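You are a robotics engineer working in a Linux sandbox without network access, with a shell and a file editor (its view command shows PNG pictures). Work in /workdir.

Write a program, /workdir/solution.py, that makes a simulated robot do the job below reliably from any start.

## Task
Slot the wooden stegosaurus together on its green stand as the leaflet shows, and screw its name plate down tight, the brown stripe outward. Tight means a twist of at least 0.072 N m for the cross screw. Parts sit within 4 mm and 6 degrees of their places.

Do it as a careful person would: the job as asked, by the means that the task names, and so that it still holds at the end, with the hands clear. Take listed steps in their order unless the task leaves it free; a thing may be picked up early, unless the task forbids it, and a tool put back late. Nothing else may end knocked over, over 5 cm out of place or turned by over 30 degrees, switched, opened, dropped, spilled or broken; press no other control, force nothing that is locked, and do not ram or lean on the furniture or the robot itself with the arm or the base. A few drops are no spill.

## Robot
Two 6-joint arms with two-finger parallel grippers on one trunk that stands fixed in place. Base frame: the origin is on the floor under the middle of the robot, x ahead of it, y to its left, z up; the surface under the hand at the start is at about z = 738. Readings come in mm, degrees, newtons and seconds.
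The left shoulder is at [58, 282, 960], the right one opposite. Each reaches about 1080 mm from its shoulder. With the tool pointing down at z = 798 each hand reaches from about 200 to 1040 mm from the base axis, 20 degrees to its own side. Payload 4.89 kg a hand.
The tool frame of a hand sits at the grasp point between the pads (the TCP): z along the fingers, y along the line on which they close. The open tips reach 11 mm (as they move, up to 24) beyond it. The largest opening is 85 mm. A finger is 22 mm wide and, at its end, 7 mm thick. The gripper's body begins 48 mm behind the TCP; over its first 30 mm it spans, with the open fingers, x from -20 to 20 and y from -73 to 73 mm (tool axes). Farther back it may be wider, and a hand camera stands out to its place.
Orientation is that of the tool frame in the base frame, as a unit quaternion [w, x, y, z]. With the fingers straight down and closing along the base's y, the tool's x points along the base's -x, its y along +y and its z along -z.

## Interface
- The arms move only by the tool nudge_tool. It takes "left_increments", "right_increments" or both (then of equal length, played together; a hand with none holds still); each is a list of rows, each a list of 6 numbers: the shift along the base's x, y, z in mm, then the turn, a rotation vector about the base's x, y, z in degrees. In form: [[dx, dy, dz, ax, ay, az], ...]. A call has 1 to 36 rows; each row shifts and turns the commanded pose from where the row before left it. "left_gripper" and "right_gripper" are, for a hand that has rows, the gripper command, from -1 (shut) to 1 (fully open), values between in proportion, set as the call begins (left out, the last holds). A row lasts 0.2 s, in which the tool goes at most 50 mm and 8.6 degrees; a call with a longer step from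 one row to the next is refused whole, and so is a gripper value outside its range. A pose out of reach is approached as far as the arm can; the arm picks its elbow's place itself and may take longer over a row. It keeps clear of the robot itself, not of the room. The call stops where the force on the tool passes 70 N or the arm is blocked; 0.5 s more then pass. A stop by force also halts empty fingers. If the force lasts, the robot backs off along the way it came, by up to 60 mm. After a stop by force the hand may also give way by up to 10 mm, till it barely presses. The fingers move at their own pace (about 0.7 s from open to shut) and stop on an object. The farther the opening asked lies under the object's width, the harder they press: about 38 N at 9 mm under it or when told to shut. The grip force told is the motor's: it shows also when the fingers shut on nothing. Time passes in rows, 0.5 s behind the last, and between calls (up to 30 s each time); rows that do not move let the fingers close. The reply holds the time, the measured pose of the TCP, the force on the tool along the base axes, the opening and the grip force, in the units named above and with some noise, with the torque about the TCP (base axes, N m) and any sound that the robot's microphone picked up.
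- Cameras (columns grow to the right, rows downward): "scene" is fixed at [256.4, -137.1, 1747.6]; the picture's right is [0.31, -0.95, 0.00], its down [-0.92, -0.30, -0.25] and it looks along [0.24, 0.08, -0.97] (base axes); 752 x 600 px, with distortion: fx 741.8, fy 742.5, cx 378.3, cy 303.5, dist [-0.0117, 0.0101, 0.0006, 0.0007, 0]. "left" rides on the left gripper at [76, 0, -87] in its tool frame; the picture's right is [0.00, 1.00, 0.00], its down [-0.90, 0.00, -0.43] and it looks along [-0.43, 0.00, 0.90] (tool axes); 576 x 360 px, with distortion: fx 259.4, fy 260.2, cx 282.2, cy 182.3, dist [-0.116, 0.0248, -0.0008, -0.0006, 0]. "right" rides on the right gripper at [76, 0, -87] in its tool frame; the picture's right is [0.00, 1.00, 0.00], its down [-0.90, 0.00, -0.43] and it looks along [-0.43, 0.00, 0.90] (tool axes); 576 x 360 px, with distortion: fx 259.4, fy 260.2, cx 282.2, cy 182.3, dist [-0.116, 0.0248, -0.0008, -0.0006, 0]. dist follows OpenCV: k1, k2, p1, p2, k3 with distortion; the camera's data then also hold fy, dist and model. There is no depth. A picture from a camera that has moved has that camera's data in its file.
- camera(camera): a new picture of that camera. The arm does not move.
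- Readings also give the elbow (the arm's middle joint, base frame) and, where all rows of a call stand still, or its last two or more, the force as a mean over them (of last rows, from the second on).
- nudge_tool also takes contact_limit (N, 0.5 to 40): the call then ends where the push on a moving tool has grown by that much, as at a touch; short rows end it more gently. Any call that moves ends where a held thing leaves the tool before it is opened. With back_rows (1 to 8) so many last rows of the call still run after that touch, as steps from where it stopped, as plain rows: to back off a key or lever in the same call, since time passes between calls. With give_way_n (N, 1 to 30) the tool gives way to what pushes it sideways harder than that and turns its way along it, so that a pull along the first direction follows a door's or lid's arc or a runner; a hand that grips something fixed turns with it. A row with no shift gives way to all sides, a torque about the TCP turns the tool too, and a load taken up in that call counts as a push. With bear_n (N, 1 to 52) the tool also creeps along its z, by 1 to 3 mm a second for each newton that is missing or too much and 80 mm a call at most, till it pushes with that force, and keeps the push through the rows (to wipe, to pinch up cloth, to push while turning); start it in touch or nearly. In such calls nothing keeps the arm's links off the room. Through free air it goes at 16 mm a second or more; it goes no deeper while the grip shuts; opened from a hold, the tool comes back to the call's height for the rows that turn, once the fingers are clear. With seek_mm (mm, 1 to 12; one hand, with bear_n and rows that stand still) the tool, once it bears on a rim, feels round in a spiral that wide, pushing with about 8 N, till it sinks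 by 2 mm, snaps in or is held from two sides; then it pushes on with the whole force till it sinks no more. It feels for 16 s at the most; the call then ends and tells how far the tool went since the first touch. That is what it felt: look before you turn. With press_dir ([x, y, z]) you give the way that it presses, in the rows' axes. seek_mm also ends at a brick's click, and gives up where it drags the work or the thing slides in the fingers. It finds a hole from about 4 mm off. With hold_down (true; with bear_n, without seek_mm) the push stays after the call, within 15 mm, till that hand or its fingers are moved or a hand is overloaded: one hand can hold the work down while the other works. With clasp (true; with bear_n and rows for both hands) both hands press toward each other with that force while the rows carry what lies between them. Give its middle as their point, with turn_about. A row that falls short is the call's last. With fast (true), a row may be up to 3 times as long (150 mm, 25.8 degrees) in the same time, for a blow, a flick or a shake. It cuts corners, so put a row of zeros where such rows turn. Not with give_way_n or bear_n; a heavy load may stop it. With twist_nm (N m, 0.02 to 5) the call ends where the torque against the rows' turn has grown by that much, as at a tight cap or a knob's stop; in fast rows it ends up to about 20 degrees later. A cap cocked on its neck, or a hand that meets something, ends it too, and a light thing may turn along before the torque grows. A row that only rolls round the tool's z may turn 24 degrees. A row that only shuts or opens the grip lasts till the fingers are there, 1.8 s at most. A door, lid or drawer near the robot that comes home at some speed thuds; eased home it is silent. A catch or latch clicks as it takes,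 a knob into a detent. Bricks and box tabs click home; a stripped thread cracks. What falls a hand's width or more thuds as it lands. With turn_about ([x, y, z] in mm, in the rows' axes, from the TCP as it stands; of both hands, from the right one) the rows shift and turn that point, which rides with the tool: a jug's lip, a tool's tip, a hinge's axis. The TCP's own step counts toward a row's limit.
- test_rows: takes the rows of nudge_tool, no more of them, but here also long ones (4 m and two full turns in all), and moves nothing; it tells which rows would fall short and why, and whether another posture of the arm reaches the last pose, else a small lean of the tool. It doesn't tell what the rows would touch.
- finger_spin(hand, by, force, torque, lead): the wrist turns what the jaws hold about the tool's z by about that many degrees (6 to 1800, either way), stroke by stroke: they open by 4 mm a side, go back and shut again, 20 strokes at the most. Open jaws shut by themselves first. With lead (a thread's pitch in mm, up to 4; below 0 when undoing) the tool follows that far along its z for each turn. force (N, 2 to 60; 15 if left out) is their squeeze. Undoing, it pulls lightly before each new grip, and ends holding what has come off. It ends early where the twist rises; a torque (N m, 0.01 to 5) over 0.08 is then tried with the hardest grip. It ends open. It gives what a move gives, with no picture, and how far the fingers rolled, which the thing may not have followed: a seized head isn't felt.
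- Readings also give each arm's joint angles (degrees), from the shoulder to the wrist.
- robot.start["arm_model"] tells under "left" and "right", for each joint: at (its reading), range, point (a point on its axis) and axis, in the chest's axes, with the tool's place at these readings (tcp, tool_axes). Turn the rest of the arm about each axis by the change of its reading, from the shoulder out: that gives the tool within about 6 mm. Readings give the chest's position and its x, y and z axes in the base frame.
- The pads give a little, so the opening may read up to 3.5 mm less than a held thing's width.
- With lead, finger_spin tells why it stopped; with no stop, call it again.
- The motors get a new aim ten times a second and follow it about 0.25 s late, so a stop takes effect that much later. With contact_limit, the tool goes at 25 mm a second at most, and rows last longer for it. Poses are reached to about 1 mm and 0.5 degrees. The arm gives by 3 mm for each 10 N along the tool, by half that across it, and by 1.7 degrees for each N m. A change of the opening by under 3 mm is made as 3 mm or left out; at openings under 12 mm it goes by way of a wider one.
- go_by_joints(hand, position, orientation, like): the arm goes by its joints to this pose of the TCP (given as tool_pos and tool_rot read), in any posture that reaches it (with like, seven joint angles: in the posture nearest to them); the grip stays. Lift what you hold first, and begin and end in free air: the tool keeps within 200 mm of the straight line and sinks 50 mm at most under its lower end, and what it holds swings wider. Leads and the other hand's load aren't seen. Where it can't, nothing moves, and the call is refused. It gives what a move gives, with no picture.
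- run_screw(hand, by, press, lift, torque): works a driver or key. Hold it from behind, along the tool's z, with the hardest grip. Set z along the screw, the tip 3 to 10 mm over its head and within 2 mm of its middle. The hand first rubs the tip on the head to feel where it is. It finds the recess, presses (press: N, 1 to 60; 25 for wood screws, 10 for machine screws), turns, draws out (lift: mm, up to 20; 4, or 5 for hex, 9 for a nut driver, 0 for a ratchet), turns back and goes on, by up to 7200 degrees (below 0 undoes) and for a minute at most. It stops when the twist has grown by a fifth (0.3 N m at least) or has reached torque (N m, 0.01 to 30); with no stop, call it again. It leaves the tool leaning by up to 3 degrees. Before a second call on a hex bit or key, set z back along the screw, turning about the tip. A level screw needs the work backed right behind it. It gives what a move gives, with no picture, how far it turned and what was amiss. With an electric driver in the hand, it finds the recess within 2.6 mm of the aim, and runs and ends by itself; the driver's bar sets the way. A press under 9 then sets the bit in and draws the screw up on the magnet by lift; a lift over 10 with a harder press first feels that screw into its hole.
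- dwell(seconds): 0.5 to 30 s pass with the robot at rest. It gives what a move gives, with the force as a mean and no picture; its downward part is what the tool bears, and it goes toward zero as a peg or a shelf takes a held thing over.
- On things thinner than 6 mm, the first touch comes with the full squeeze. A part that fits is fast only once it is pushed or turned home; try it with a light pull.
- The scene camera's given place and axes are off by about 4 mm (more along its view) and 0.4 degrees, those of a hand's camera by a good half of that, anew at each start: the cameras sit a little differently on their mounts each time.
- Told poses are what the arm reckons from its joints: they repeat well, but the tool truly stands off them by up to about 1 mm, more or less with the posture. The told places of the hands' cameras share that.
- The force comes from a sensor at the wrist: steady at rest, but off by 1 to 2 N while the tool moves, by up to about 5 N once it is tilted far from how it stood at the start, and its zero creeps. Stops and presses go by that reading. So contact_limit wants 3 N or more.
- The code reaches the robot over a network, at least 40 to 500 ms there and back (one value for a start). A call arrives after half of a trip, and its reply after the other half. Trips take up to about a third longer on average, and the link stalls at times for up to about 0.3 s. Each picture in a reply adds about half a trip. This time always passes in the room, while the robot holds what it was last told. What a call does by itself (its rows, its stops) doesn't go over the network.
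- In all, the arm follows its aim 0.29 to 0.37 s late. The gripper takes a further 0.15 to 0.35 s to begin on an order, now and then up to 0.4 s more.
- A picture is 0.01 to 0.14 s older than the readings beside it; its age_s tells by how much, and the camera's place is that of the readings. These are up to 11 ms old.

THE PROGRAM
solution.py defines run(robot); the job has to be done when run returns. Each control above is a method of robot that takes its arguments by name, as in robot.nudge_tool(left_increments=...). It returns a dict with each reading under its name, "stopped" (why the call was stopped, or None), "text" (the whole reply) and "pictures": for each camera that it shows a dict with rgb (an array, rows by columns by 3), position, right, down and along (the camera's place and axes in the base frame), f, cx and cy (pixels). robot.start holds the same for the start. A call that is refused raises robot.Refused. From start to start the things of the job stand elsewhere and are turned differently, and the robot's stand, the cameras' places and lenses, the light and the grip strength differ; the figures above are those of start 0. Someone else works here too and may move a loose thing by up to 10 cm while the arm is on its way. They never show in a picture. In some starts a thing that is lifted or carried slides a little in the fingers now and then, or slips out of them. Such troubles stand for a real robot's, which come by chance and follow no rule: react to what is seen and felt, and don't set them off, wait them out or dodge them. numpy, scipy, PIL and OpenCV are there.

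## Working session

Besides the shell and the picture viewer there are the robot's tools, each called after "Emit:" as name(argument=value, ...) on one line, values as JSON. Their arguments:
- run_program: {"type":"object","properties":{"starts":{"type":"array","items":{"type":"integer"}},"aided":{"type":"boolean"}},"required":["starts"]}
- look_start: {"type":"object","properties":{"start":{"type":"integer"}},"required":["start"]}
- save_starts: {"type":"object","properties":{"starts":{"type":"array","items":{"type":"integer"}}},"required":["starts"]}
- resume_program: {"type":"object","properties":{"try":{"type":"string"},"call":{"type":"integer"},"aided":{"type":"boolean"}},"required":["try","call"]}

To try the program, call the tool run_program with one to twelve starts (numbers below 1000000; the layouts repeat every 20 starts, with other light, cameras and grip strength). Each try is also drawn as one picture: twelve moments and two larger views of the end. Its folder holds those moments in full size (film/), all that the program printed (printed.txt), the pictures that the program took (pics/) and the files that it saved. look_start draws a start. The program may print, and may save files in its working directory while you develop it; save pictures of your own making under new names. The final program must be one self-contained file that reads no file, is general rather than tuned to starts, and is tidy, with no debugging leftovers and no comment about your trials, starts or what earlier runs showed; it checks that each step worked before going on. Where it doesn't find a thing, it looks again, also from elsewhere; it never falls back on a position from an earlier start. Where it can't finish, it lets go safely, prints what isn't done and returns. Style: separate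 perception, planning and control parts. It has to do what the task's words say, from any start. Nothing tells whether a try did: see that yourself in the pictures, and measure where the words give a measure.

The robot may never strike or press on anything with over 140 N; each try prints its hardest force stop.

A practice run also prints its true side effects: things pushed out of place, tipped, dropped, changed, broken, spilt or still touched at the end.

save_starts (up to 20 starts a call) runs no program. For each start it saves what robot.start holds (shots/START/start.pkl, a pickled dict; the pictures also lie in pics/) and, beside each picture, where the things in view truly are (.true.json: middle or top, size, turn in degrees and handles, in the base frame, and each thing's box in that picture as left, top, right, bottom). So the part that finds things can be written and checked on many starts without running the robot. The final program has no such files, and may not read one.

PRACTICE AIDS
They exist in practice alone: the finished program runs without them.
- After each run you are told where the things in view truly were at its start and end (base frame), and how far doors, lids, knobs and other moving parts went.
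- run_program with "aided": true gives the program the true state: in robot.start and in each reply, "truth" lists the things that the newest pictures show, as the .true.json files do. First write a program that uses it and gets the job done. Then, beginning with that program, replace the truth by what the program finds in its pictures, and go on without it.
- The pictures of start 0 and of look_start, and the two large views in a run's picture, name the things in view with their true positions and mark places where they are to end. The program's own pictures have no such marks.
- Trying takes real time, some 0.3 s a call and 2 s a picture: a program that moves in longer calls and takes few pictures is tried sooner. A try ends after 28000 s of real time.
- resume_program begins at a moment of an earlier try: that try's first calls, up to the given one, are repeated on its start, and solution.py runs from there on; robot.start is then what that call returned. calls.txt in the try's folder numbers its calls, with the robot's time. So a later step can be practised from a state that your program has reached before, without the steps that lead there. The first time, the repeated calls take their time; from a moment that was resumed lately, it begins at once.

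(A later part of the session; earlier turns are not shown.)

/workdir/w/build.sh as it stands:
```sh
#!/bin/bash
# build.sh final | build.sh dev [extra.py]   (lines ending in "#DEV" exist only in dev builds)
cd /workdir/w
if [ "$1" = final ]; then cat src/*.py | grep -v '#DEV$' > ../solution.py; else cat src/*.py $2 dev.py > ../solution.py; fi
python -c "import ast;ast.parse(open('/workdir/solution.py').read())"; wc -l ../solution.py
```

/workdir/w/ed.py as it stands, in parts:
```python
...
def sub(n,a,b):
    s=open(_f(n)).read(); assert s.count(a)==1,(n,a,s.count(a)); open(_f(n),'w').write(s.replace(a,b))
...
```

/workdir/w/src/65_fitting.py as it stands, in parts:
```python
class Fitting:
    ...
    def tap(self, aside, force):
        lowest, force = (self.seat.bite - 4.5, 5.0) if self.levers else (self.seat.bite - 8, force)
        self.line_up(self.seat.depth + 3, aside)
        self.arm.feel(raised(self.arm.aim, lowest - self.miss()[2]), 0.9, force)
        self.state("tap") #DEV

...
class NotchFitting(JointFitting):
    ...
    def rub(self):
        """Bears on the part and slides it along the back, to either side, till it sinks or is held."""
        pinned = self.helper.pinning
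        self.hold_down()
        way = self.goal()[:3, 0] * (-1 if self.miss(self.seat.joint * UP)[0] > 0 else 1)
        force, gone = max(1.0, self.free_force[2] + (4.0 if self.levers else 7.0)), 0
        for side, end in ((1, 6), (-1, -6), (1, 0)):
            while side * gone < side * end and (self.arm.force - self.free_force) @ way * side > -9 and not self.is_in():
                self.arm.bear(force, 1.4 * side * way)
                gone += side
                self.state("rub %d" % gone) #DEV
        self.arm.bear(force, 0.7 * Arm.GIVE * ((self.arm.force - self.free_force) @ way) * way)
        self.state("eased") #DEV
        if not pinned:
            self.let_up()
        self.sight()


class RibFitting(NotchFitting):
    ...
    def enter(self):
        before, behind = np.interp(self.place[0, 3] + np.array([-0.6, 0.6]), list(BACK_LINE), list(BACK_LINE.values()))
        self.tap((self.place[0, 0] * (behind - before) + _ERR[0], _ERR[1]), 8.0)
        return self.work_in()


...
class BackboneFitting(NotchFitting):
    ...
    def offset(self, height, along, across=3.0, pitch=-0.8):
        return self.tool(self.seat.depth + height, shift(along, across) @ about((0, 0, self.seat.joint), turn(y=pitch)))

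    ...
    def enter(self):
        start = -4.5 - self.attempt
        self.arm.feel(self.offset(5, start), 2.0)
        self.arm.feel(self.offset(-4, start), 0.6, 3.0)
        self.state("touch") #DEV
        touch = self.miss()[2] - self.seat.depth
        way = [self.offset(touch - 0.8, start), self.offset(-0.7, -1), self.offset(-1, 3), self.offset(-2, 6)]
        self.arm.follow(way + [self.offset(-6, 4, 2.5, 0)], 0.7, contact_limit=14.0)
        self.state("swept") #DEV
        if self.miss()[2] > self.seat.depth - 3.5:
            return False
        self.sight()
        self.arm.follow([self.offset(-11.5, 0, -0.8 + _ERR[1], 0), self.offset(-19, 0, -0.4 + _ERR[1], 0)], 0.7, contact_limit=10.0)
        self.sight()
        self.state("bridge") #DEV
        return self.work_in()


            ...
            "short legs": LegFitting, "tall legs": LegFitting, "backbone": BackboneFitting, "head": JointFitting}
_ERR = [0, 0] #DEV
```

```bash
cd /workdir/w; cat src/50_control.py src/55_lookout.py
```

```text
# ======================================================================================
# Control: moving the arms
# ======================================================================================

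class Trouble(Exception):
    """A step didn't work out."""


class Missing(Trouble):
    """A thing isn't where it was taken to be."""

    def __init__(self, body):
        super().__init__(f"the {body.name} isn't where it was")
        body.lost = True


class Arm(Hand):
    """A hand that can be moved. Its aim is the commanded pose, which the measured one scatters about."""

    GIVE = 0.4

    def __init__(self, side, robot):
        super().__init__(side, robot.start)
        self.robot, self.aim, self.retreat = robot, self.pose, []

    @property
    def pinning(self):
        """Whether the hand holds something down; it then knows its retreat."""
        return bool(self.retreat)

    def call(self, control, **arguments):
        try:
            reply = getattr(self.robot, control)(**arguments)
        except self.robot.Refused as refusal:
            raise Trouble(f"{control} was refused: {refusal}") from refusal
        self.read(reply)
        self.aim, self.retreat, load = self.pose, [], self.load
        if load and (self.width < 1.5 or "left the tool" in (reply["stopped"] or "")):
            self.load = self.hold = self.bound = None
            raise Missing(load)
        return reply

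    def play(self, rows, opening=None, **options):
        """Plays rows of increments, and tells why they were stopped, or None."""
        if opening is not None:
            options[f"{self.side}_gripper"] = float(np.clip(2 * opening / FULL_OPENING - 1, -1, 1))
        rows = np.array(rows, float).tolist()
        for first in range(0, len(rows), 36):
            stopped = self.call("nudge_tool", **{f"{self.side}_increments": rows[first:first + 36]}, **options)["stopped"]
            if stopped:
                return stopped
        return None

    def follow(self, corners, step=42.0, **options):
        """Goes through these poses on straight lines, and tells why it was stopped, or None."""
        poses = [self.aim]
        for corner in corners:
            if len(poses) == 1 or max(gap(poses[-1], corner)) > 0.01:
                poses += self.chain.way(poses[-1], corner, step, 8.0)
        told = [pose @ inverse(self.offset) for pose in poses]
        rows = [np.r_[b[:3, 3] - a[:3, 3], rotation_between(a, b)] for a, b in zip(told, told[1:])]
        stopped = self.play(rows + [np.zeros(6)] * (len(rows) > 1), **options)
        reached = min(poses, key=lambda pose: sum(gap(pose, self.pose))) if stopped else poses[-1]
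        if is_near(reached, self.pose, 1.5, 0.8):
            self.aim = blend(reached, self.pose, 0.25)
        elif not stopped and norm(self.force) > 4:
            self.aim = reached
        return stopped

    def move(self, *corners, **options):
        """Goes through free air."""
        stopped = self.follow(corners, **options)
        if stopped or not is_near(self.pose, corners[-1], 8, 4):
            raise Trouble(f"the {self.side} arm didn't get there ({stopped or 'it fell short'})")

    def lift(self, height=Carry.LIFT):
        self.move(raised(self.pose, height), step=10.0)

    def weigh(self):
        aim = self.aim
        self.call("dwell", seconds=0.8)
        self.aim = aim
        return self.force

    def set_fingers(self, opening):
        if abs(opening - self.width) > 1.5:
            aim = self.aim
            if not self.play([np.zeros(6)], opening):
                self.aim = aim

    def feel(self, goal, step=5.0, limit=4.0):
        """Goes gently toward the goal, and tells whether a touch ended that."""
        return bool(self.follow([goal], step, contact_limit=limit))

    def settle(self, goal, way=-UP):
        """Gets in line with the goal and comes to it along this way; tells whether a touch ended that."""
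        left = (goal[:3, 3] - self.pose[:3, 3]) @ way
        return self.feel(shift(*(-0.7 * left * way)) @ goal) or self.feel(goal, 3.0)

    def bear(self, force, stroke=np.zeros(3), **options):
        """Pushes down with that force, and meanwhile slides by the stroke."""
        aim = shift(*stroke) @ self.aim
        if not self.play([np.r_[stroke / 3, 0, 0, 0]] * 3 + [np.zeros(6)] * 3, bear_n=force, press_dir=[0, 0, -1], **options):
            self.aim = raised(aim, self.pose[2, 3] - aim[2, 3] - self.GIVE * self.force[2])

    def unpin(self):
        if self.pinning:
            self.move(*self.retreat, step=10.0)

    def grasp(self, part, grip):
        """Shuts the fingers, which square the part between them, and tells whether they hold it."""
        self.set_fingers(0)
        note("grasp", part.name, self.width, grip.width, self.force) #DEV
        if not grip.holds_at(self.width):
            return False
        miss = inverse(part.pose @ grip.tool) @ self.pose
        self.hold = inverse(grip.tool @ shift(miss[0, 3], 0, miss[2, 3]) @ turn(y=rotation_between(np.eye(4), miss)[1]))
        self.load, self.gripped, part.pose, part.base = part, self.hold, self.pose @ self.hold, None
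        return True

    def let_go(self):
        self.load = self.hold = self.bound = None
        self.set_fingers(self.width + 13)


class Rig:
    """Both arms in their world."""

    def __init__(self, robot):
        self.robot = robot
        self.arms = [Arm("left", robot), Arm("right", robot)]
        self.world = World(self.arms)

    def picture(self, arm):
        data = self.robot.camera(camera=arm.side)["pictures"][arm.side]
        return Picture(data, arm.correction, arm.screens(self.world.other(arm)))

    def free_arms(self):
        return [arm for arm in self.arms if not arm.load]

    def make_room(self, arm, place):
        """Parks the other arm if it is near a place where this one has to work."""
        other = self.world.other(arm)
        if other.outward * (other.pose[1, 3] - place[1]) < 330:
            self.park(other)

    def park(self, arm):
        """Takes the arm out of the other one's way."""
        goal = self.world.parking(arm)
        if gap(arm.pose, goal)[0] > 20:
            route = Room(self.world, arm).route(goal)
            if not route:
                raise Trouble(f"the {arm.side} arm has no way out")
            arm.move(*route)

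    def travel(self, arm, goal, **options):
        """Takes the arm to a pose by a free way; the other arm makes room if it has to."""
        route = Room(self.world, arm).route(goal)
        if not route:
            self.park(self.world.other(arm))
            route = Room(self.world, arm).route(goal)
        if not route:
            raise Trouble(f"the {arm.side} arm has no free way")
        arm.move(*route, **options)

    def look(self, arm, points, stations, **options):
        """A list with a picture of the points from one of the stations; empty where none can be had."""
        goal = Room(self.world, arm).viewpoint(np.atleast_2d(points), stations, **options)
        if goal is None:
            return []
        with contextlib.suppress(Trouble):
            self.travel(arm, goal)
        return [self.picture(arm)] if is_near(arm.pose, goal, 60, 15) else []

    def bear_on(self, arm, part, force):
        """Sets the shut fingers on top of a part, where they go on pushing; tells whether they do."""
        arm.set_fingers(0)
        room = Room(self.world, arm)
        for entry, pose in itertools.islice(pressing_ways(room, part), 40):
            if room.route(entry):
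                self.travel(arm, entry)
                if not arm.feel(pose) and arm.feel(raised(pose, -24), 1.2, 4.0):
                    arm.bear(force, hold_down=True)
                    arm.retreat = [raised(arm.pose, 10), entry]
                else:
                    arm.move(raised(arm.pose, 10), entry, step=10.0)
                note("bear", part.name, arm.side, inverse(part.pose) @ pose @ shift(z=24), arm.pose[:3, 3] - pose[:3, 3], arm.force) #DEV
                break
        return arm.pinning

    def steady(self, arm, part):
        """Has the arm hold the work down against a push or a pull on the part, and tells whether it does."""
        anchors = [self.world.bodies[name] for name in ANCHORS.get(part.name, ("stand",)) if not arm.load]
        return arm.pinning or any(self.bear_on(arm, anchor, 18.0) for anchor in anchors)

    def back_off(self):
        """After a mishap, takes the hands up from what they are at."""
        for arm in self.arms:
            arm.bound = None
            with contextlib.suppress(Trouble):
                arm.unpin()
                if not arm.load and 1.5 < arm.width < FULL_OPENING - 13:
                    arm.let_go()
                room = Room(self.world, arm)
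                if room.clearance(arm.pose) < Room.MARGIN:
                    ways = [raised(arm.pose, 30), arm.pose @ shift(z=-30), raised(arm.pose, 15)]
                    arm.feel(next((pose for pose in ways if room.clearance(pose) > -3), ways[0]), 4.0, 15.0)


class Lookout:
    """Takes the cameras about, and keeps the world up to date with what they see."""

    STOCK = ("leaflet", "backbone", "backbone rest", "orange rib", "yellow rib", "red rib", "blue rib", "tail spikes",
             *RACKS, "tall legs", "short legs", "screwdriver", "fittings stand", "name plate", "head")
    OVERVIEW = [(180, 80, 440), (180, 70, 450), (180, 55, 450)]

    def __init__(self, rig):
        self.rig, self.world = rig, rig.world
        self.screw_places = []

    def survey(self):
        """Calibrates both cameras on the stand and finds the things around it."""
        pictures = []
        for arm in self.rig.arms:
            arm.move(Room(self.world, arm).above(arm.pose, max(self.world.table + 340, arm.pose[2, 3])), opening=FULL_OPENING)
        for arm in self.rig.arms:
            self.rig.park(self.world.other(arm))
            pictures += self._calibrate(arm) + self._sweep(arm)
        chart = Chart(pictures, self.middle, 480)
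        for name in self.STOCK:
            body = find(name, chart, self.world)
            if body:
                self.world.enter(body)
        for body in self.world.besides():
            self.world.enter(body)
        self.world.fence_off()
        self.screw_places = self._glints(pictures, self.middle, 430, 3)

    def _glints(self, pictures, middle, span, views):
        places = glints(pictures, middle, min(span, 430), [body for body in self.world.besides() if not body.lost], 8, views)
        local = [apply(inverse(self.world.bench), place) for place in places]
        return [place for place, (x, y, _) in zip(places, local) if abs(x) < 330 and abs(y) < 430]

    @property
    def middle(self):
        return np.r_[self.world.bodies["stand"].middle[:2], self.world.table + 3.3]

    def _stand_places(self, arm):
        level = self.world.table + STAND_HEIGHT
        if "stand" in self.world.bodies:
            yield self.world.bodies["stand"].pose[:3, 3]
        yield from green_patches([Picture(data) for data in self.rig.robot.start["pictures"].values()], level)[:3]
        for y in (0, 300, -300):
            yield from green_patches(self.rig.look(arm, [650, y, level], self.OVERVIEW), level)[:2]

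    def _calibrate(self, arm):
        for place in self._stand_places(arm):
            _TAG[0] = "cal" #DEV
            pictures = self.rig.look(arm, place, self.OVERVIEW)
            stand = pictures and find_stand(pictures[0], place, self.world.table)
            if not stand:
                continue
            for yaw, elevation in ((-160, 88), (-90, 65), (0, 65), (45, 88), (90, 65)):
                stations = [(arm.outward * yaw + 180, elevation, 250), (180, 80, 250), (180, 65, 250)]
                pictures += self.rig.look(arm, stand.pose[:3, 3], stations, yaws=[arm.outward * yaw], subject=self.world.bodies.get("stand"))
            if calibrate(stand, pictures, 6) is None:
                continue
            stand.pose[2, 3] = self._touch(arm, stand.pose[:3, 3])
            correction = calibrate(stand, pictures, 0)
            if correction is not None:
                arm.correction, arm.offset = correction, finger_offset(arm, pictures)
                note("fingers", arm.offset) #DEV
                self.world.table = self.world.enter(stand).pose[2, 3] - STAND_HEIGHT
                return pictures
        raise Trouble("the stand wasn't found")

    def _touch(self, arm, place):
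        """The height at which the shut fingers meet a top at about this place, if they get there."""
        contact = pointing_down(place + finger_reach(0) * UP, arm.outward * 90)
        way = [Room(self.world, arm).above(contact, contact[2, 3] + height) for height in (120, 25)]
        if gap(way[1], contact)[0] > 45 or arm.chain.solve(way[1]) is None:
            return place[2]
        self.rig.travel(arm, way[0], opening=0)
        arm.move(way[1])
        touched = arm.feel(raised(way[1], -20)) or arm.feel(raised(way[1], -31), 1.0)
        height = arm.pose[2, 3] - finger_reach(0)
        note("touch", height, place[2], touched, arm.force) #DEV
        arm.move(way[1], way[0])
        arm.set_fingers(FULL_OPENING)
        return height if touched and abs(height - place[2]) < 5 else place[2]

    def _sweep(self, arm, swing=0):
        """Pictures of the arm's half of the table."""
        _TAG[0] = "sweep" #DEV
        ahead = bearing(self.world.bodies["stand"].pose[:3, 0]) % 180 - 90
        yaw, pictures = ahead + arm.outward * swing, []
        for forward, sideways, elevation in ((-100, 90, 80), (-70, 290, 70), (110, 290, 65), (140, 90, 65)):
            place = self.middle + forward * heading(ahead) + arm.outward * sideways * heading(ahead + 90)
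            stations = [(yaw + 180, elevation, 300), (yaw + 180, 88, 300), (180, 60, 330)]
            pictures += self.rig.look(arm, place + 30 * UP, stations, yaws=[yaw, yaw + 30, yaw - 30], share=0)
        return pictures

    def close_ups(self, points, distance, share=0.7):
        """Pictures of the points from several sides, by the nearer hand if it gets there."""
        _TAG[0] = "close" #DEV
        points = np.atleast_2d(points)
        for arm in sorted(self.rig.free_arms(), key=lambda arm: -arm.outward * points[0, 1]):
            self.rig.make_room(arm, points[0])
            pictures = []
            for azimuth in (180, 60, -60):
                stations = [(azimuth + swing, elevation, distance * scale) for scale in (1, 1.4)
                            for elevation in (65, 80, 50) for swing in (0, 35, -35)]
                pictures += self.rig.look(arm, points, stations, share=share)
            if pictures:
                return pictures
        return []

    def _searches(self, place):
        """Ever wider sets of pictures, each with the middle and the span of what it covers."""
        if place is not None:
            place = np.r_[place[:2], self.middle[2]]
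            yield self.close_ups(place + 60 * UP, 230), place, 220
        for swing in (0, -70, 70):
            pictures = []
            for arm in self.rig.free_arms():
                self.rig.park(self.world.other(arm))
                pictures += self.rig.look(arm, self.middle + 130 * UP, [(180 + swing, 80, 300)], share=0) + self._sweep(arm, swing)
            yield pictures, self.middle, 480

    def locate(self, name):
        """The body of that name, which is searched for unless its place is known."""
        known = self.world.bodies.get(name)
        if known and not known.lost:
            return known
        searches = self._searches(known.middle if known else None)
        body = self._search_screw(name, searches) if shape_of(name) is SHAPES["screw"] else self._search_part(name, searches)
        if not body:
            raise Trouble(f"the {name} wasn't found")
        return self.world.enter(body)

    def _find_again(self, name, chart):
        """Finds a thing, and takes one that is alike at both ends not to have been turned round."""
        body, known = find(name, chart, self.world, fallen=name in SEATS), self.world.bodies.get(name)
        if body and known and name in ("stand", *RACKS) and gap(body.pose, known.pose)[1] > 90:
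            body.pose = body.pose @ turn(z=180)
        return body

    def _search_part(self, name, searches):
        known = self.world.bodies.get(name)
        for pictures, middle, span in searches:
            if pictures:
                chart = Chart(pictures, middle, span)
                root = known and known.base and self._find_again(known.root.name, chart)
                if root:
                    self.world.enter(root)
                body = self._find_again(name, chart)
                note_truth(name) #DEV
                if body:
                    return body
        return None

    def _search_screw(self, name, searches):
        known = self.world.bodies.get(name)
        fresh = (place for pictures, middle, span in searches if pictures
                 for place in self._glints(pictures, middle, span, 2)[:4])
        noted = (self.screw_places.pop(0) for _ in range(len(self.screw_places) * (not known)))
        for place in itertools.chain(noted, fresh):
            screw = find_screw(name, place, self.close_ups(place + circle(16, sides=6) @ np.eye(3)[:2], 150), self.world.besides(known))
            note_truth("cross") #DEV
            if screw:
                return screw
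        return None

    def inspect(self, parts):
        """Fits parts that sit on the stand anew, from several sides; those that aren't there count as lost."""
        stand = self.locate("stand")
        points = np.vstack([part.cloud[::10] for part in parts])
        pictures = self.close_ups(points, max(200.0, 0.75 * norm(np.ptp(points, axis=0))), share=0.25)
        if not pictures:
            return
        fit_root(stand, pictures, [], self.world)
        if evidence(stand, pictures, self.world.besides()) < LIKELY:
            raise Missing(stand)
        for part in parts:
            fit_play(part, pictures, self.world)
            part.lost = evidence(part, pictures, self.world.besides()) < LIKELY
            note("inspected", part.name, evidence(part, pictures, self.world.besides()), inverse(SEATS[part.name].nearest(self.world, part)) @ part.pose) #DEV
```

```bash
cd /workdir/w; cat src/60_job.py src/70_run.py dev.py; ./o.sh 50 "" 130 "c323 " | head -60
```

```text
# ======================================================================================
# Control: handling the parts
# ======================================================================================

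class Handler:
    """Takes things, passes them from hand to hand and sets them down."""

    def __init__(self, rig, lookout):
        self.rig, self.world, self.lookout = rig, rig.world, lookout
        self.towed = set()

    def fetch(self, part, goals, rise):
        """Gets the part into a hand that can take it to one of the goals, and gives that last stage."""
        plan = Carry(self.world, part, goals, rise).plan()
        if not plan:
            self.bring_nearer(part, goals, rise)
            plan = Carry(self.world, part, goals, rise).plan()
        if not plan:
            raise Trouble(f"no hand can take the {part.name} there")
        note("plan", part.name, *[x for s in plan for x in (s.hand.side, s.grip.tool, s.grip.cost)]) #DEV
        self.take(plan[0].hand, part, plan[0].grip)
        if len(plan) > 1:
            self.hand_over(*plan)
        return plan[-1]

    def bring_nearer(self, part, goals, rise):
        if any(arm.load is part for arm in self.rig.arms):
            self.unload()
            raise Missing(part)
        stage = stopover(self.world, part, goals, rise)
        if stage:
            note("stopover", stage.hand.side, stage.grip.tool, stage.pose) #DEV
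            self.take(stage.hand, part, stage.grip)
            self.set_down(stage.hand, stage.pose)
            self.lookout.locate(part.name)
        elif part.root.name == "backbone rest" and part.root not in self.towed:
            self.tow(part.root)

    def tow(self, holder):
        stage = towing(self.world, holder)
        if stage:
            self.seize(stage.hand, holder, stage.grip, 10)
            self.towed.add(holder)
            stage.hand.load = None
            start = stage.hand.pose
            stage.hand.feel(shift(*stage.pose[:3, 3] - holder.pose[:3, 3]) @ start, 3.0, 8.0)
            self.world.move(holder, stage.hand.pose @ inverse(start) @ holder.pose)
            stage.hand.let_go()
            stage.hand.move(raised(stage.hand.pose @ shift(z=-15), 15))

    def seize(self, arm, part, grip, hover=Carry.LIFT):
        _TAG[0] = "take " + part.name #DEV
        self.rig.make_room(arm, part.middle)
        arm.set_fingers(grip.opening)
        self.rig.travel(arm, raised(part.pose @ grip.tool, hover))
        before = part.pose #DEV
        score = refit(part, [self.rig.picture(arm)], self.world)
        note("hover", part.name, score, part.pose, inverse(before) @ part.pose); note_truth(part.name) #DEV
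        if score < LIKELY or not self.close_in(arm, part, grip, -UP):
            raise Missing(part)

    @staticmethod
    def close_in(arm, part, grip, way):
        """Brings the open fingers round the part along this way, shuts them and tells whether they hold it."""
        def past(distance):
            return shift(*distance * way) @ part.pose @ grip.tool

        if arm.settle(past(-2.5 * grip.low), way):
            return False
        if grip.low:
            advance = finger_reach(grip.width) - finger_reach(grip.opening)
            if arm.feel(past(advance + 4), 1.0, 3.0):
                note("low", (arm.pose - past(advance + 0.8))[:3, 3] @ way) #DEV
                part.pose = shift(*way * ((arm.pose - past(advance + 0.8))[:3, 3] @ way)) @ part.pose
            arm.follow([past(0)])
        return arm.grasp(part, grip)

    def take(self, arm, part, grip):
        if arm.load is not part:
            base, helper = part.base, self.world.other(arm)
            fast = part.root.name == "stand" and SEATS[part.name].bite >= SOCKET_DEPTH
            self.seize(arm, part, grip)
            if fast and not self.rig.steady(helper, part):
                part.base = base
                arm.let_go()
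                raise Trouble(f"the work can't be held while the {part.name} is pulled out")
            arm.move(raised(arm.pose, 16), step=4.0)
            arm.lift(Carry.LIFT - 16)
            helper.unpin()

    def hand_over(self, first, second):
        giver, taker, part = first.hand, second.hand, first.hand.load
        _TAG[0] = "pass " + part.name #DEV
        self.rig.travel(giver, first.pose @ inverse(giver.hold))
        taker.set_fingers(second.grip.opening)
        self.rig.travel(taker, part.pose @ second.grip.tool @ shift(z=-Carry.STAND_OFF))
        sight_offer(giver, self.rig.picture(giver), self.rig.picture(taker), self.world)
        if not self.close_in(taker, part, second.grip, taker.pose[:3, 2]):
            taker.set_fingers(second.grip.opening)
            taker.move(taker.pose @ shift(z=-Carry.STAND_OFF), step=10.0)
            raise Trouble(f"the {part.name} didn't pass to the {taker.side} hand")
        giver.let_go()
        giver.move(giver.pose @ shift(z=-Carry.STAND_OFF), step=10.0)
        self.rig.park(giver)

    def set_down(self, arm, pose):
        """Lowers the load till it touches the table at about this pose."""
        tool = pose @ inverse(arm.hold)
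        self.rig.travel(arm, raised(tool, Carry.LIFT))
        if not arm.feel(raised(tool, 4)):
            arm.feel(raised(tool, -15), 1.0, 3.0)
        arm.load.lost = True
        arm.let_go()
        arm.lift()

    def unload(self):
        """Lays what the hands hold on the bare table."""
        for arm in self.rig.arms:
            for spot in free_spots(self.world, arm.load, 25) if arm.load else ():
                part, room = arm.load, Room(self.world, arm, alone=True)
                poses = [pointing_down(spot, yaw) @ arm.hold for yaw in range(-150, 151, 30)]
                poses = [raised(pose, spot[2] - apply(pose, part.shape.cloud)[:, 2].min()) for pose in poses]
                free = [pose for pose in poses if room.clearance(raised(pose, 10) @ inverse(arm.hold)) > 7]
                if free:
                    self.set_down(arm, free[0])
                    break

    def straighten(self, rib):
        """Takes a rib that sits askew by its top and sets it right, and the backbone along with it."""
        base, goal = rib.base, rightful_pose(self.world, rib.name)
        for stage in Carry(self.world, rib, [goal], Carry.LIFT).direct() or ():
            self.seize(stage.hand, rib, stage.grip)
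            rib.base = base
            stage.hand.feel(raised(rightful_pose(self.world, rib.name), -0.5) @ inverse(stage.hand.hold), 0.5, 8.0)
            stage.hand.let_go()
            stage.hand.lift()

    def press_home(self, part):
        """Pushes on a part that stands too high in its seat."""
        _TAG[0] = "press " + part.name #DEV
        levers = part.name in OVERHANGING
        middle = part.root.pose[1, 3] * levers
        for arm in sorted(self.rig.free_arms(), key=lambda arm: -arm.outward * (part.pose[1, 3] - middle)):
            helper = self.world.other(arm)
            self.rig.make_room(arm, part.middle)
            if levers:
                self.rig.park(arm)
            pressed = self.rig.bear_on(arm, part, 16.0 if not levers or self.rig.steady(helper, part) else 5.0)
            arm.unpin()
            helper.unpin()
            if pressed:
                return


# ======================================================================================
# The job
# ======================================================================================

class Job:
    """Works through the leaflet's steps, and through each one again until it has worked."""

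    SCREWS = ("screw 1", "screw 2")
    RIBS = ("red rib", "orange rib", "yellow rib", "blue rib")
    WOODWORK = ("short legs", "tall legs", "backbone", *RIBS, "tail spikes", "head")
    ATTEMPTS = 7
    ATTEMPTS = 4 #DEV

    def __init__(self, robot):
        self.rig = Rig(robot)
        self.world, self.lookout = self.rig.world, Lookout(self.rig)
        self.handler = Handler(self.rig, self.lookout)
        self.steps = [("find", "kit"), ("fit", "name plate"), *itertools.product(("fit", "tighten"), self.SCREWS),
                      ("put back", "screwdriver"), *itertools.product(("fit", "check"), self.WOODWORK),
                      *[("straighten", rib) for rib in self.RIBS]]
        self.actions = {"find": lambda _: self.lookout.survey(), "fit": self.fit, "put back": self.fit,
                        "tighten": self.tighten, "check": self.check, "straighten": self.straighten}
        self.inspected, self.jammed = False, None

    def do(self):
        while self.steps and self.persist(*self.steps[0]):
            self.steps.pop(0)
        for action in (self.handler.unload, *[functools.partial(self.rig.park, arm) for arm in self.rig.arms * 2]):
            with contextlib.suppress(Trouble):
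                action()
        self.steps = self.steps[:1] #DEV
        print("Not done: " + ", ".join(map(" ".join, self.steps)) if self.steps else "All done.")

    def persist(self, verb, name):
        for _ in range(self.ATTEMPTS):
            try:
                note("STEP", verb, name) #DEV
                self.actions[verb](name)
                return True
            except Trouble as trouble:
                note("TROUBLE", trouble) #DEV
                reason = trouble
                self.rig.back_off()
        print(f"Couldn't {verb} the {name}: {reason}.")
        return False

    def fit(self, name):
        seat = SEATS[name]
        self.lookout.locate(self.lookout.locate(seat.base).root.name)
        for mate in seat.mates:
            self.fit(mate)
        part = self.lookout.locate(name)
        if part.base is not self.world.bodies[seat.base] or not self.is_in_line(part) or part is self.jammed:
            self.inspected, self.jammed = False, None
            if any(arm.load not in (None, part) for arm in self.rig.arms):
                self.handler.unload()
            stage = self.handler.fetch(part, seat.goals(self.world), seat.rise)
            FITTINGS.get(name, RibFitting)(self.rig, stage.hand, seat, stage.pose).do()
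        if name in self.WOODWORK and seat.height(self.world, part) > 2:
            self.press_home(part)
        if not self.is_in_line(part):
            raise Trouble(f"the {name} doesn't sit right")

    def press_home(self, part):
        """A part that doesn't yield to a push is jammed, and has to be fitted anew unless another one rests on it."""
        seat = SEATS[part.name]
        self.inspected = False
        self.handler.press_home(part)
        self.lookout.inspect([*map(self.world.bodies.get, seat.mates), part])
        if part.lost or seat.height(self.world, part) > 3:
            if not any(part.name in SEATS[other.name].mates for other in self.world.group(part.root)[1:]):
                self.jammed = None if part.lost else part
            raise Trouble(f"the {part.name} isn't home")

    def is_in_line(self, part):
        seat = SEATS[part.name]
        if part.name != "name plate" or any(body.name in self.SCREWS for body in self.world.group(part.root)):
            return seat.has_entered(self.world, part)
        holes = np.array([(-HOLE_X, 0, 0), (HOLE_X, 0, 0)])
        return norm(apply(part.pose, holes) - apply(seat.nearest(self.world, part), holes)).max() < 1.2

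    def tighten(self, name):
        self.lookout.locate("stand")
        seat = Tightening.seat_on(self.world.bodies[name])
        stage = self.handler.fetch(self.lookout.locate("screwdriver"), seat.goals(self.world), seat.rise)
        Tightening(self.rig, stage.hand, seat, stage.pose).do()

    def inspect(self):
        if not self.inspected:
            self.lookout.inspect([self.world.bodies[part] for part in self.WOODWORK if self.world.bodies[part].root.name == "stand"])
            self.inspected = True

    def check(self, name):
        self.inspect()
        self.fit(name)

    def straighten(self, name):
        self.check(name)
        rib = self.world.bodies[name]
        points = np.array([(0, 0, 0), rib.shape.middle])
        if norm(apply(rib.pose, points) - apply(rightful_pose(self.world, name), points)).max() > 2:
            self.inspected = False
            self.handler.straighten(rib)
            self.check(name)


def run(robot):
    Job(robot).do()


# ---- development wrapper ----
import pickle, time, traceback
_LOG = []; _OUT = [None]; _LAST = {}; _TAG = ['']
np.set_printoptions(precision=2, suppress=True, linewidth=170)
def pp(T): return '[%.2f %.2f %.2f | %.2f %.2f %.2f]' % (*T[:3, 3], *Rotation.from_matrix(T[:3, :3]).as_euler('xyz', degrees=True))
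def note(*a):
    print('%6.1f c%d p%d' % (_LAST.get('t', 0), _Spy.n, len(_LOG)), *[pp(x) if isinstance(x, np.ndarray) and x.shape == (4, 4) else '%.2f' % x if isinstance(x, float) else x for x in a], file=_OUT[0], flush=True)
_TRUE = {'short legs': 'short leg', 'tall legs': 'tall leg', 'tail spikes': 'tail spike', 'screw 1': 'cross', 'screw 2': 'cross', 'backbone': 'dinosaur backbone'}
def note_truth(*names):
    T = [t for l in _LOG[-2:][::-1] if l['n'] >= _Spy.n - 1 for t in l['truth'] or [] if 'centre' in t]
    S = [t for t in T if t['name'] == 'dinosaur stand']; out = {}
    for t in T:
        if any(_TRUE.get(n, n) in t['name'] for n in names):
            rel = ' rel%s' % apply(inverse(shift(*S[0]['centre']) @ turn(z=S[0]['yaw']) @ shift(z=8)), t['centre']).round() if S and t['name'] != 'dinosaur stand' else ''
            out['%s %s y%d t%d%s' % (t['name'][-9:], np.int32(t['centre']), t['yaw'], t['tilt'], rel)] = 1
    if out: note('   TRUTH', '; '.join(out))
class _Spy:
    n = 0; world = None
    def __init__(s, r): s.r = r; s.start = r.start; s.Refused = r.Refused; _LAST.update({k: v for k, v in r.start.items() if k not in ('pictures', 'truth', 'arm_model')})
    def __getattr__(s, name):
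        def f(**k):
            d = getattr(s.r, name)(**k); _Spy.n += 1
            if name == 'camera':
                w = _Spy.world; pic = dict(d['pictures'][k['camera']])
                pic['rgb'] = cv2.imencode('.png', np.asarray(pic['rgb'], np.uint8))[1]
                _LOG.append(dict(tag=_TAG[0], h=k['camera'], pic=pic, st=dict(_LAST), truth=d.get('truth'), n=_Spy.n,
                                 corr={h.side: h.correction.copy() for h in w.hands} if w else None, table=w.table if w else None,
                                 bodies={n: b.pose.copy() for n, b in w.bodies.items()} if w else None,
                                 loads={h.side: (h.load.name, h.hold.copy()) for h in w.hands if h.load}, bench=w.bench, bases={n: b.base and b.base.name for n, b in w.bodies.items()}))
            elif 't' in d:
                _LAST.update({k: v for k, v in d.items() if k not in ('pictures', 'truth', 'text')})
                h = k.get('hand') or ('left' if 'left_increments' in k else 'right')
                print('c%d' % _Spy.n, name, h, {a: np.round(np.sum(b, 0), 1).tolist() + [len(b)] if 'incr' in a else b for a, b in k.items()}, d[h + '_tool_pos'], d[h + '_contact_force'], d[h + '_torque'], d[h + '_width'], d['stopped'], d.get('heard'), file=open('calls.log', 'a'))
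                ex = [l[:200] for l in d['text'].split('\n') if not l.startswith(('t:', 'left_', 'right_', 'chest')) and 'joints allow' not in l and 'as was asked' not in l]
                if ex: note('   >', name, {a: b for a, b in k.items() if 'incr' not in a}, ex)
            return d
        return f
def restore(robot, run, i):
    l = pickle.load(open('/workdir/runs/%s/log.pkl' % run, 'rb'))[i]
    st = pickle.load(open('/workdir/runs/%s/start.pkl' % run, 'rb')); robot.start = st; pickle.dump(st, open('start.pkl', 'wb'))
    rig = Rig(robot); w = rig.world; w.table = l['table']
    for n, T in l['bodies'].items(): w.bodies[n] = Body(n, shape_of(n), T)
    for n, b in l['bases'].items(): w.bodies[n].base = w.bodies.get(b)
    w.fence_off(); now = robot.dwell(seconds=0.5)
    for a in rig.arms:
        a.correction = l['corr'][a.side]
        if a.side in l['loads']: a.load, a.hold = w.bodies[l['loads'][a.side][0]], l['loads'][a.side][1]; a.gripped = a.hold
        a.read(now); a.aim = a.pose
    return rig
_run = run
_World = World
class World(_World):
    def __init__(s, *a): super().__init__(*a); _Spy.world = s
def run(robot):
    _OUT[0] = open('out.txt', 'w'); t = time.process_time()
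    pickle.dump(dict(robot.start), open('start.pkl', 'wb'))
    try: _run(_Spy(robot))
    except Exception:
        note(traceback.format_exc()); print(traceback.format_exc()[-100:])
    finally:
        note('cpu', time.process_time() - t); pickle.dump(_LOG, open('log.pkl', 'wb'))
/workdir/runs/038_start50
c323 p86 tap [-3.4 -0.0 14.0 | -0.0 -0.1 0.3] [-0.2 -0.4 0.5]
c324 p87 sighted [0.0 -0.3 3.2 | -14.2 0.0 0.0] [0.3 0.6 0.5] [0.1 0.1 0.3 | 0.3 -0.2 -0.1]
c325 p87 rub 1 [-3.3 -0.5 16.7 | -14.4 -0.0 0.1] [-1.4 -1.6 7.7]
c326 p87 rub 2 [-2.2 -0.3 16.5 | -14.2 0.3 0.0] [-2. -4. 6.5]
c327 p87 rub 3 [-0.8 -0.5 16.0 | -14.4 0.3 0.0] [0. -4.1 7.4]
c328 p87 rub 4 [1.4 -0.3 12.9 | -14.4 0.1 0.1] [0.2 -1.8 4.5]
c329 p87 rub 5 [1.7 -0.7 12.5 | -14.4 0.2 0.0] [-1.6 -4. 7.5]
c330 p87 rub 6 [2.6 -0.6 12.3 | -14.4 0.3 0.0] [-1.3 -4.7 7.6]
c331 p87 rub 5 [2.7 -0.5 12.1 | -14.3 0.1 0.1] [-2.2 -2. 8. ]
c332 p87 rub 4 [2.1 -0.2 12.0 | -14.3 -0.1 0.3] [-2.4 0. 6.2]
c333 p87 rub 3 [0.9 -0.0 11.7 | -14.3 -0.1 0.3] [-1.3 -0.2 5.5]
c334 p87 rub 2 [-0.0 -0.5 11.5 | -14.3 -0.2 0.3] [-2.7 0. 6.4]
c335 p87 rub 1 [-0.7 -0.2 11.4 | -14.3 -0.3 0.4] [-1.7 2.1 6.4]
c336 p87 rub 0 [-1.8 -0.3 11.2 | -14.3 -0.4 0.5] [-2.2 3.9 6.7]
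c337 p87 rub -1 [-2.3 -0.5 11.3 | -14.1 -0.7 0.5] [-2.6 5.3 7.1]
c338 p87 rub -2 [-2.5 -0.7 11.3 | -14.1 -0.8 0.5] [-2.7 6.9 7.2]
c339 p87 rub -3 [-4.2 -0.8 11.1 | -14.1 -0.9 0.5] [-1.8 7.4 5.9]
c340 p87 rub -4 [-5.1 -1.2 10.9 | -14.2 -1.0 0.7] [-2. 9.5 7.3]
c341 p87 rub -3 [-5.1 -1.1 10.8 | -14.2 -0.8 0.5] [-1.7 5.6 7.3]
c342 p87 rub -2 [-4.6 -1.0 10.9 | -14.2 -0.5 0.5] [-1.3 3.6 7. ]
c343 p87 rub -1 [-4.3 -1.0 10.8 | -14.3 -0.3 0.4] [-0.6 1.8 6.4]
c344 p87 rub 0 [-3.1 -0.9 11.0 | -14.3 -0.2 0.3] [0.1 -0.2 6.2]
c345 p87 eased [-3.1 -0.9 10.9 | -14.3 -0.2 0.3] [-0.4 0.1 8. ]
c346 p88 sighted [-0.0 -2.3 0.6 | -0.8 -0.0 0.0] [0.3 0.7 0.5] [-1.6 -0.3 0.4 | -0.4 -0.3 -0.1]
c348 p88 sidled 1.5 [6, -6] [-0.3 0.2 12.7 | -14.0 -0.2 0.8] [1. 2.2 1.8]
c350 p89 sighted [0.0 -1.7 0.5 | -0.6 0.0 -0.0] [0.2 0.7 0.6] [-1.7 -0.0 0.3 | -0.0 -0.3 -0.1]
c350 p89 pushed [-0.1 -0.7 9.0 | -15.1 -0.3 0.7] [0.5 -0.1 0.9]
c351 p89 pressed [0.3 -1.5 8.8 | -15.2 -0.3 0.6] [-2. -0.6 1.2]
c352 p89 pressed [0.3 -1.4 8.5 | -14.9 -0.3 0.6] [-0.3 0.7 0.9]
c353 p89 pressed [0.2 -1.1 8.5 | -15.2 -0.3 0.7] [0.9 0.2 1.1]
c361 p92 sighted [0.0 -0.0 -1.5 | 7.7 -0.0 -0.0] [0.1 0.5 0.6 0.7 0.3 0.6] [-0.7 0.2 -0.9 | -0.2 -0.0 -0.1]
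c368 p93 bear orange rib right [5.7 0.5 109.4 | 167.8 -0.1 95.3] [1.8 0.1 -10.0] [-1.6 -0.9 17.1]
c369 p94 swayed [-2.4 -0.1 0.0 | -0.0 0.0 0.0] [0.5 -0.1 0.0 | -0.0 0.0 0.0]
c374 p94 lined 4 [-3.5 0.6 26.5 | 0.0 -0.0 -0.0] [0. -0.3 0. ]
c375 p94 tap [-3.4 0.0 15.4 | -0.1 -0.0 -0.0] [0.8 0.7 0.2]
c376 p95 sighted [-0.0 0.1 -0.0 | -0.0 0.0 -0.0] [0.1 0.7 0.5] [-1.1 0.0 0.3 | 0.1 -0.1 -0.0]
c377 p95 rub 1 [-2.1 -0.6 14.0 | -0.8 0.2 -0.0] [0.1 -0.3 6.9]
c378 p95 rub 2 [-0.5 -0.2 13.9 | -0.8 0.4 -0.1] [0.8 -3.2 7.5]
c379 p95 rub 3 [0.1 -0.4 14.0 | -0.7 0.5 -0.2] [-0.8 -3.5 7.7]
c380 p95 rub 4 [1.4 -0.0 13.8 | -0.8 0.5 -0.2] [1.2 -4.6 6.1]
c381 p95 rub 5 [3.3 -0.4 10.9 | -0.8 0.5 -0.1] [1.1 -5.9 5.4]
c382 p95 rub 6 [4.2 -0.1 11.1 | -0.8 0.6 -0.1] [0.5 -5.7 7.4]
c383 p95 rub 5 [4.0 -0.0 10.9 | -0.8 0.5 -0.1] [0. -3.2 7.7]
c384 p95 rub 4 [3.1 0.0 10.7 | -0.8 0.1 0.0] [-0.2 -0.8 7.7]
c385 p95 rub 3 [2.1 -0.2 10.3 | -0.8 0.1 0.0] [0. -0.7 6. ]
c386 p95 rub 2 [1.2 -0.1 9.9 | -0.8 0.0 0.0] [0.1 -0.2 5.9]
c387 p95 rub 1 [0.8 -0.2 9.7 | -0.6 -0.0 0.0] [-0.2 2.1 5.9]
c388 p95 eased [0.5 -0.1 9.5 | -0.6 -0.0 0.0] [-0.2 2.2 5.9]
c389 p96 sighted [0.0 -1.2 0.6 | -1.2 -0.0 0.0] [0.1 0.7 0.6 ] [-0.5 -0.2 0.3 | -0.2 -0.1 -0.0]
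c391 p96 sidled 1.5 [6, -6] [0.1 1.7 11.1 | -1.7 0.0 0.4] [0.6 0.5 -0.6]
c393 p97 sighted [-0.0 -1.1 0.8 | 1.5 0.0 -0.0] [0.1 0.7 0.5] [-0.6 0.2 0.2 | 0.2 -0.1 -0.0]
c393 p97 pushed [0.8 -0.1 6.5 | -1.0 -0.0 0.4] [-0.1 1.2 5.4]
c394 p97 pressed [0.6 -0.5 5.8 | -1.2 0.0 0.4] [0.7 1.2 0.9]
c395 p97 pressed [0.5 -0.5 5.8 | -1.1 0.6 0.5] [0.2 3. 2.4]
c396 p97 pressed [-0.1 -0.3 5.6 | -1.3 0.0 0.7] [1.8 0.4 0.7]
c404 p100 seated tail spikes 0.51 [-0.0 -0.0 6.2 | -5.4 -0.0 0.2] backbone 0.54 [-0.4 -0.3 -0.0 | -0.2 -0.4 0.0]
c404 p100 TRUTH ike piece [678 69 839] y87 t7 rel[130. 23. 84.]; backbone [675 -48 827] y87 t0 rel[13. 20. 72.]
c411 p100 bear orange rib right [0.0 -0.0 108.2 | -179.7 -0.1 87.0] [0.4 0.9 -10.3] [-1.3 0. 17.9]
c418 p100 bear orange rib left [0.0 -0.0 108.2 | -179.7 -0.1 92.6] [0.1 -0.3 -9.9] [0.4 -1.6 16.3]
```

```bash
cd /workdir/w; cat ed.py; python - <<'E'
from ed import *
sub('65',"self.tap((self.place[0, 0] * (behind - before) + _ERR[0], _ERR[1]), 8.0)","self.tap((self.place[0, 0] * (behind - before), 0), 8.0)")
sub('65',"-0.8 + _ERR[1], 0), self.offset(-19, 0, -0.4 + _ERR[1], 0)","-0.8, 0), self.offset(-19, 0, -0.4, 0)")
sub('65',"_ERR = [0, 0] #DEV\n","")
sub('65',"((1, 6), (-1, -6), (1, 0))","((1, 8), (-1, -8), (1, 0))")
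E
tail -4 src/65_fitting.py; rm -rf src_038; cp -r src src_038; ./build.sh dev
```

```text
"""ed helper: sub(file, old, new) ; cut(file, start, end, new) replaces from start up to (not including) end"""
import glob
def _f(n): return glob.glob('/workdir/w/src/%s*'%n)[0] if n[0].isdigit() else '/workdir/w/'+n
def sub(n,a,b):
    s=open(_f(n)).read(); assert s.count(a)==1,(n,a,s.count(a)); open(_f(n),'w').write(s.replace(a,b))
def cut(n,a,e,b):
    s=open(_f(n)).read(); assert s.count(a)==1,(n,a,s.count(a)); i=s.index(a); j=s.index(e,i+1) if e else len(s); open(_f(n),'w').write(s[:i]+b+s[j:])


FITTINGS = {"name plate": PlateFitting, "screw 1": ScrewFitting, "screw 2": ScrewFitting, "screwdriver": Fitting,
            "short legs": LegFitting, "tall legs": LegFitting, "backbone": BackboneFitting, "head": JointFitting}
2903 ../solution.py
```

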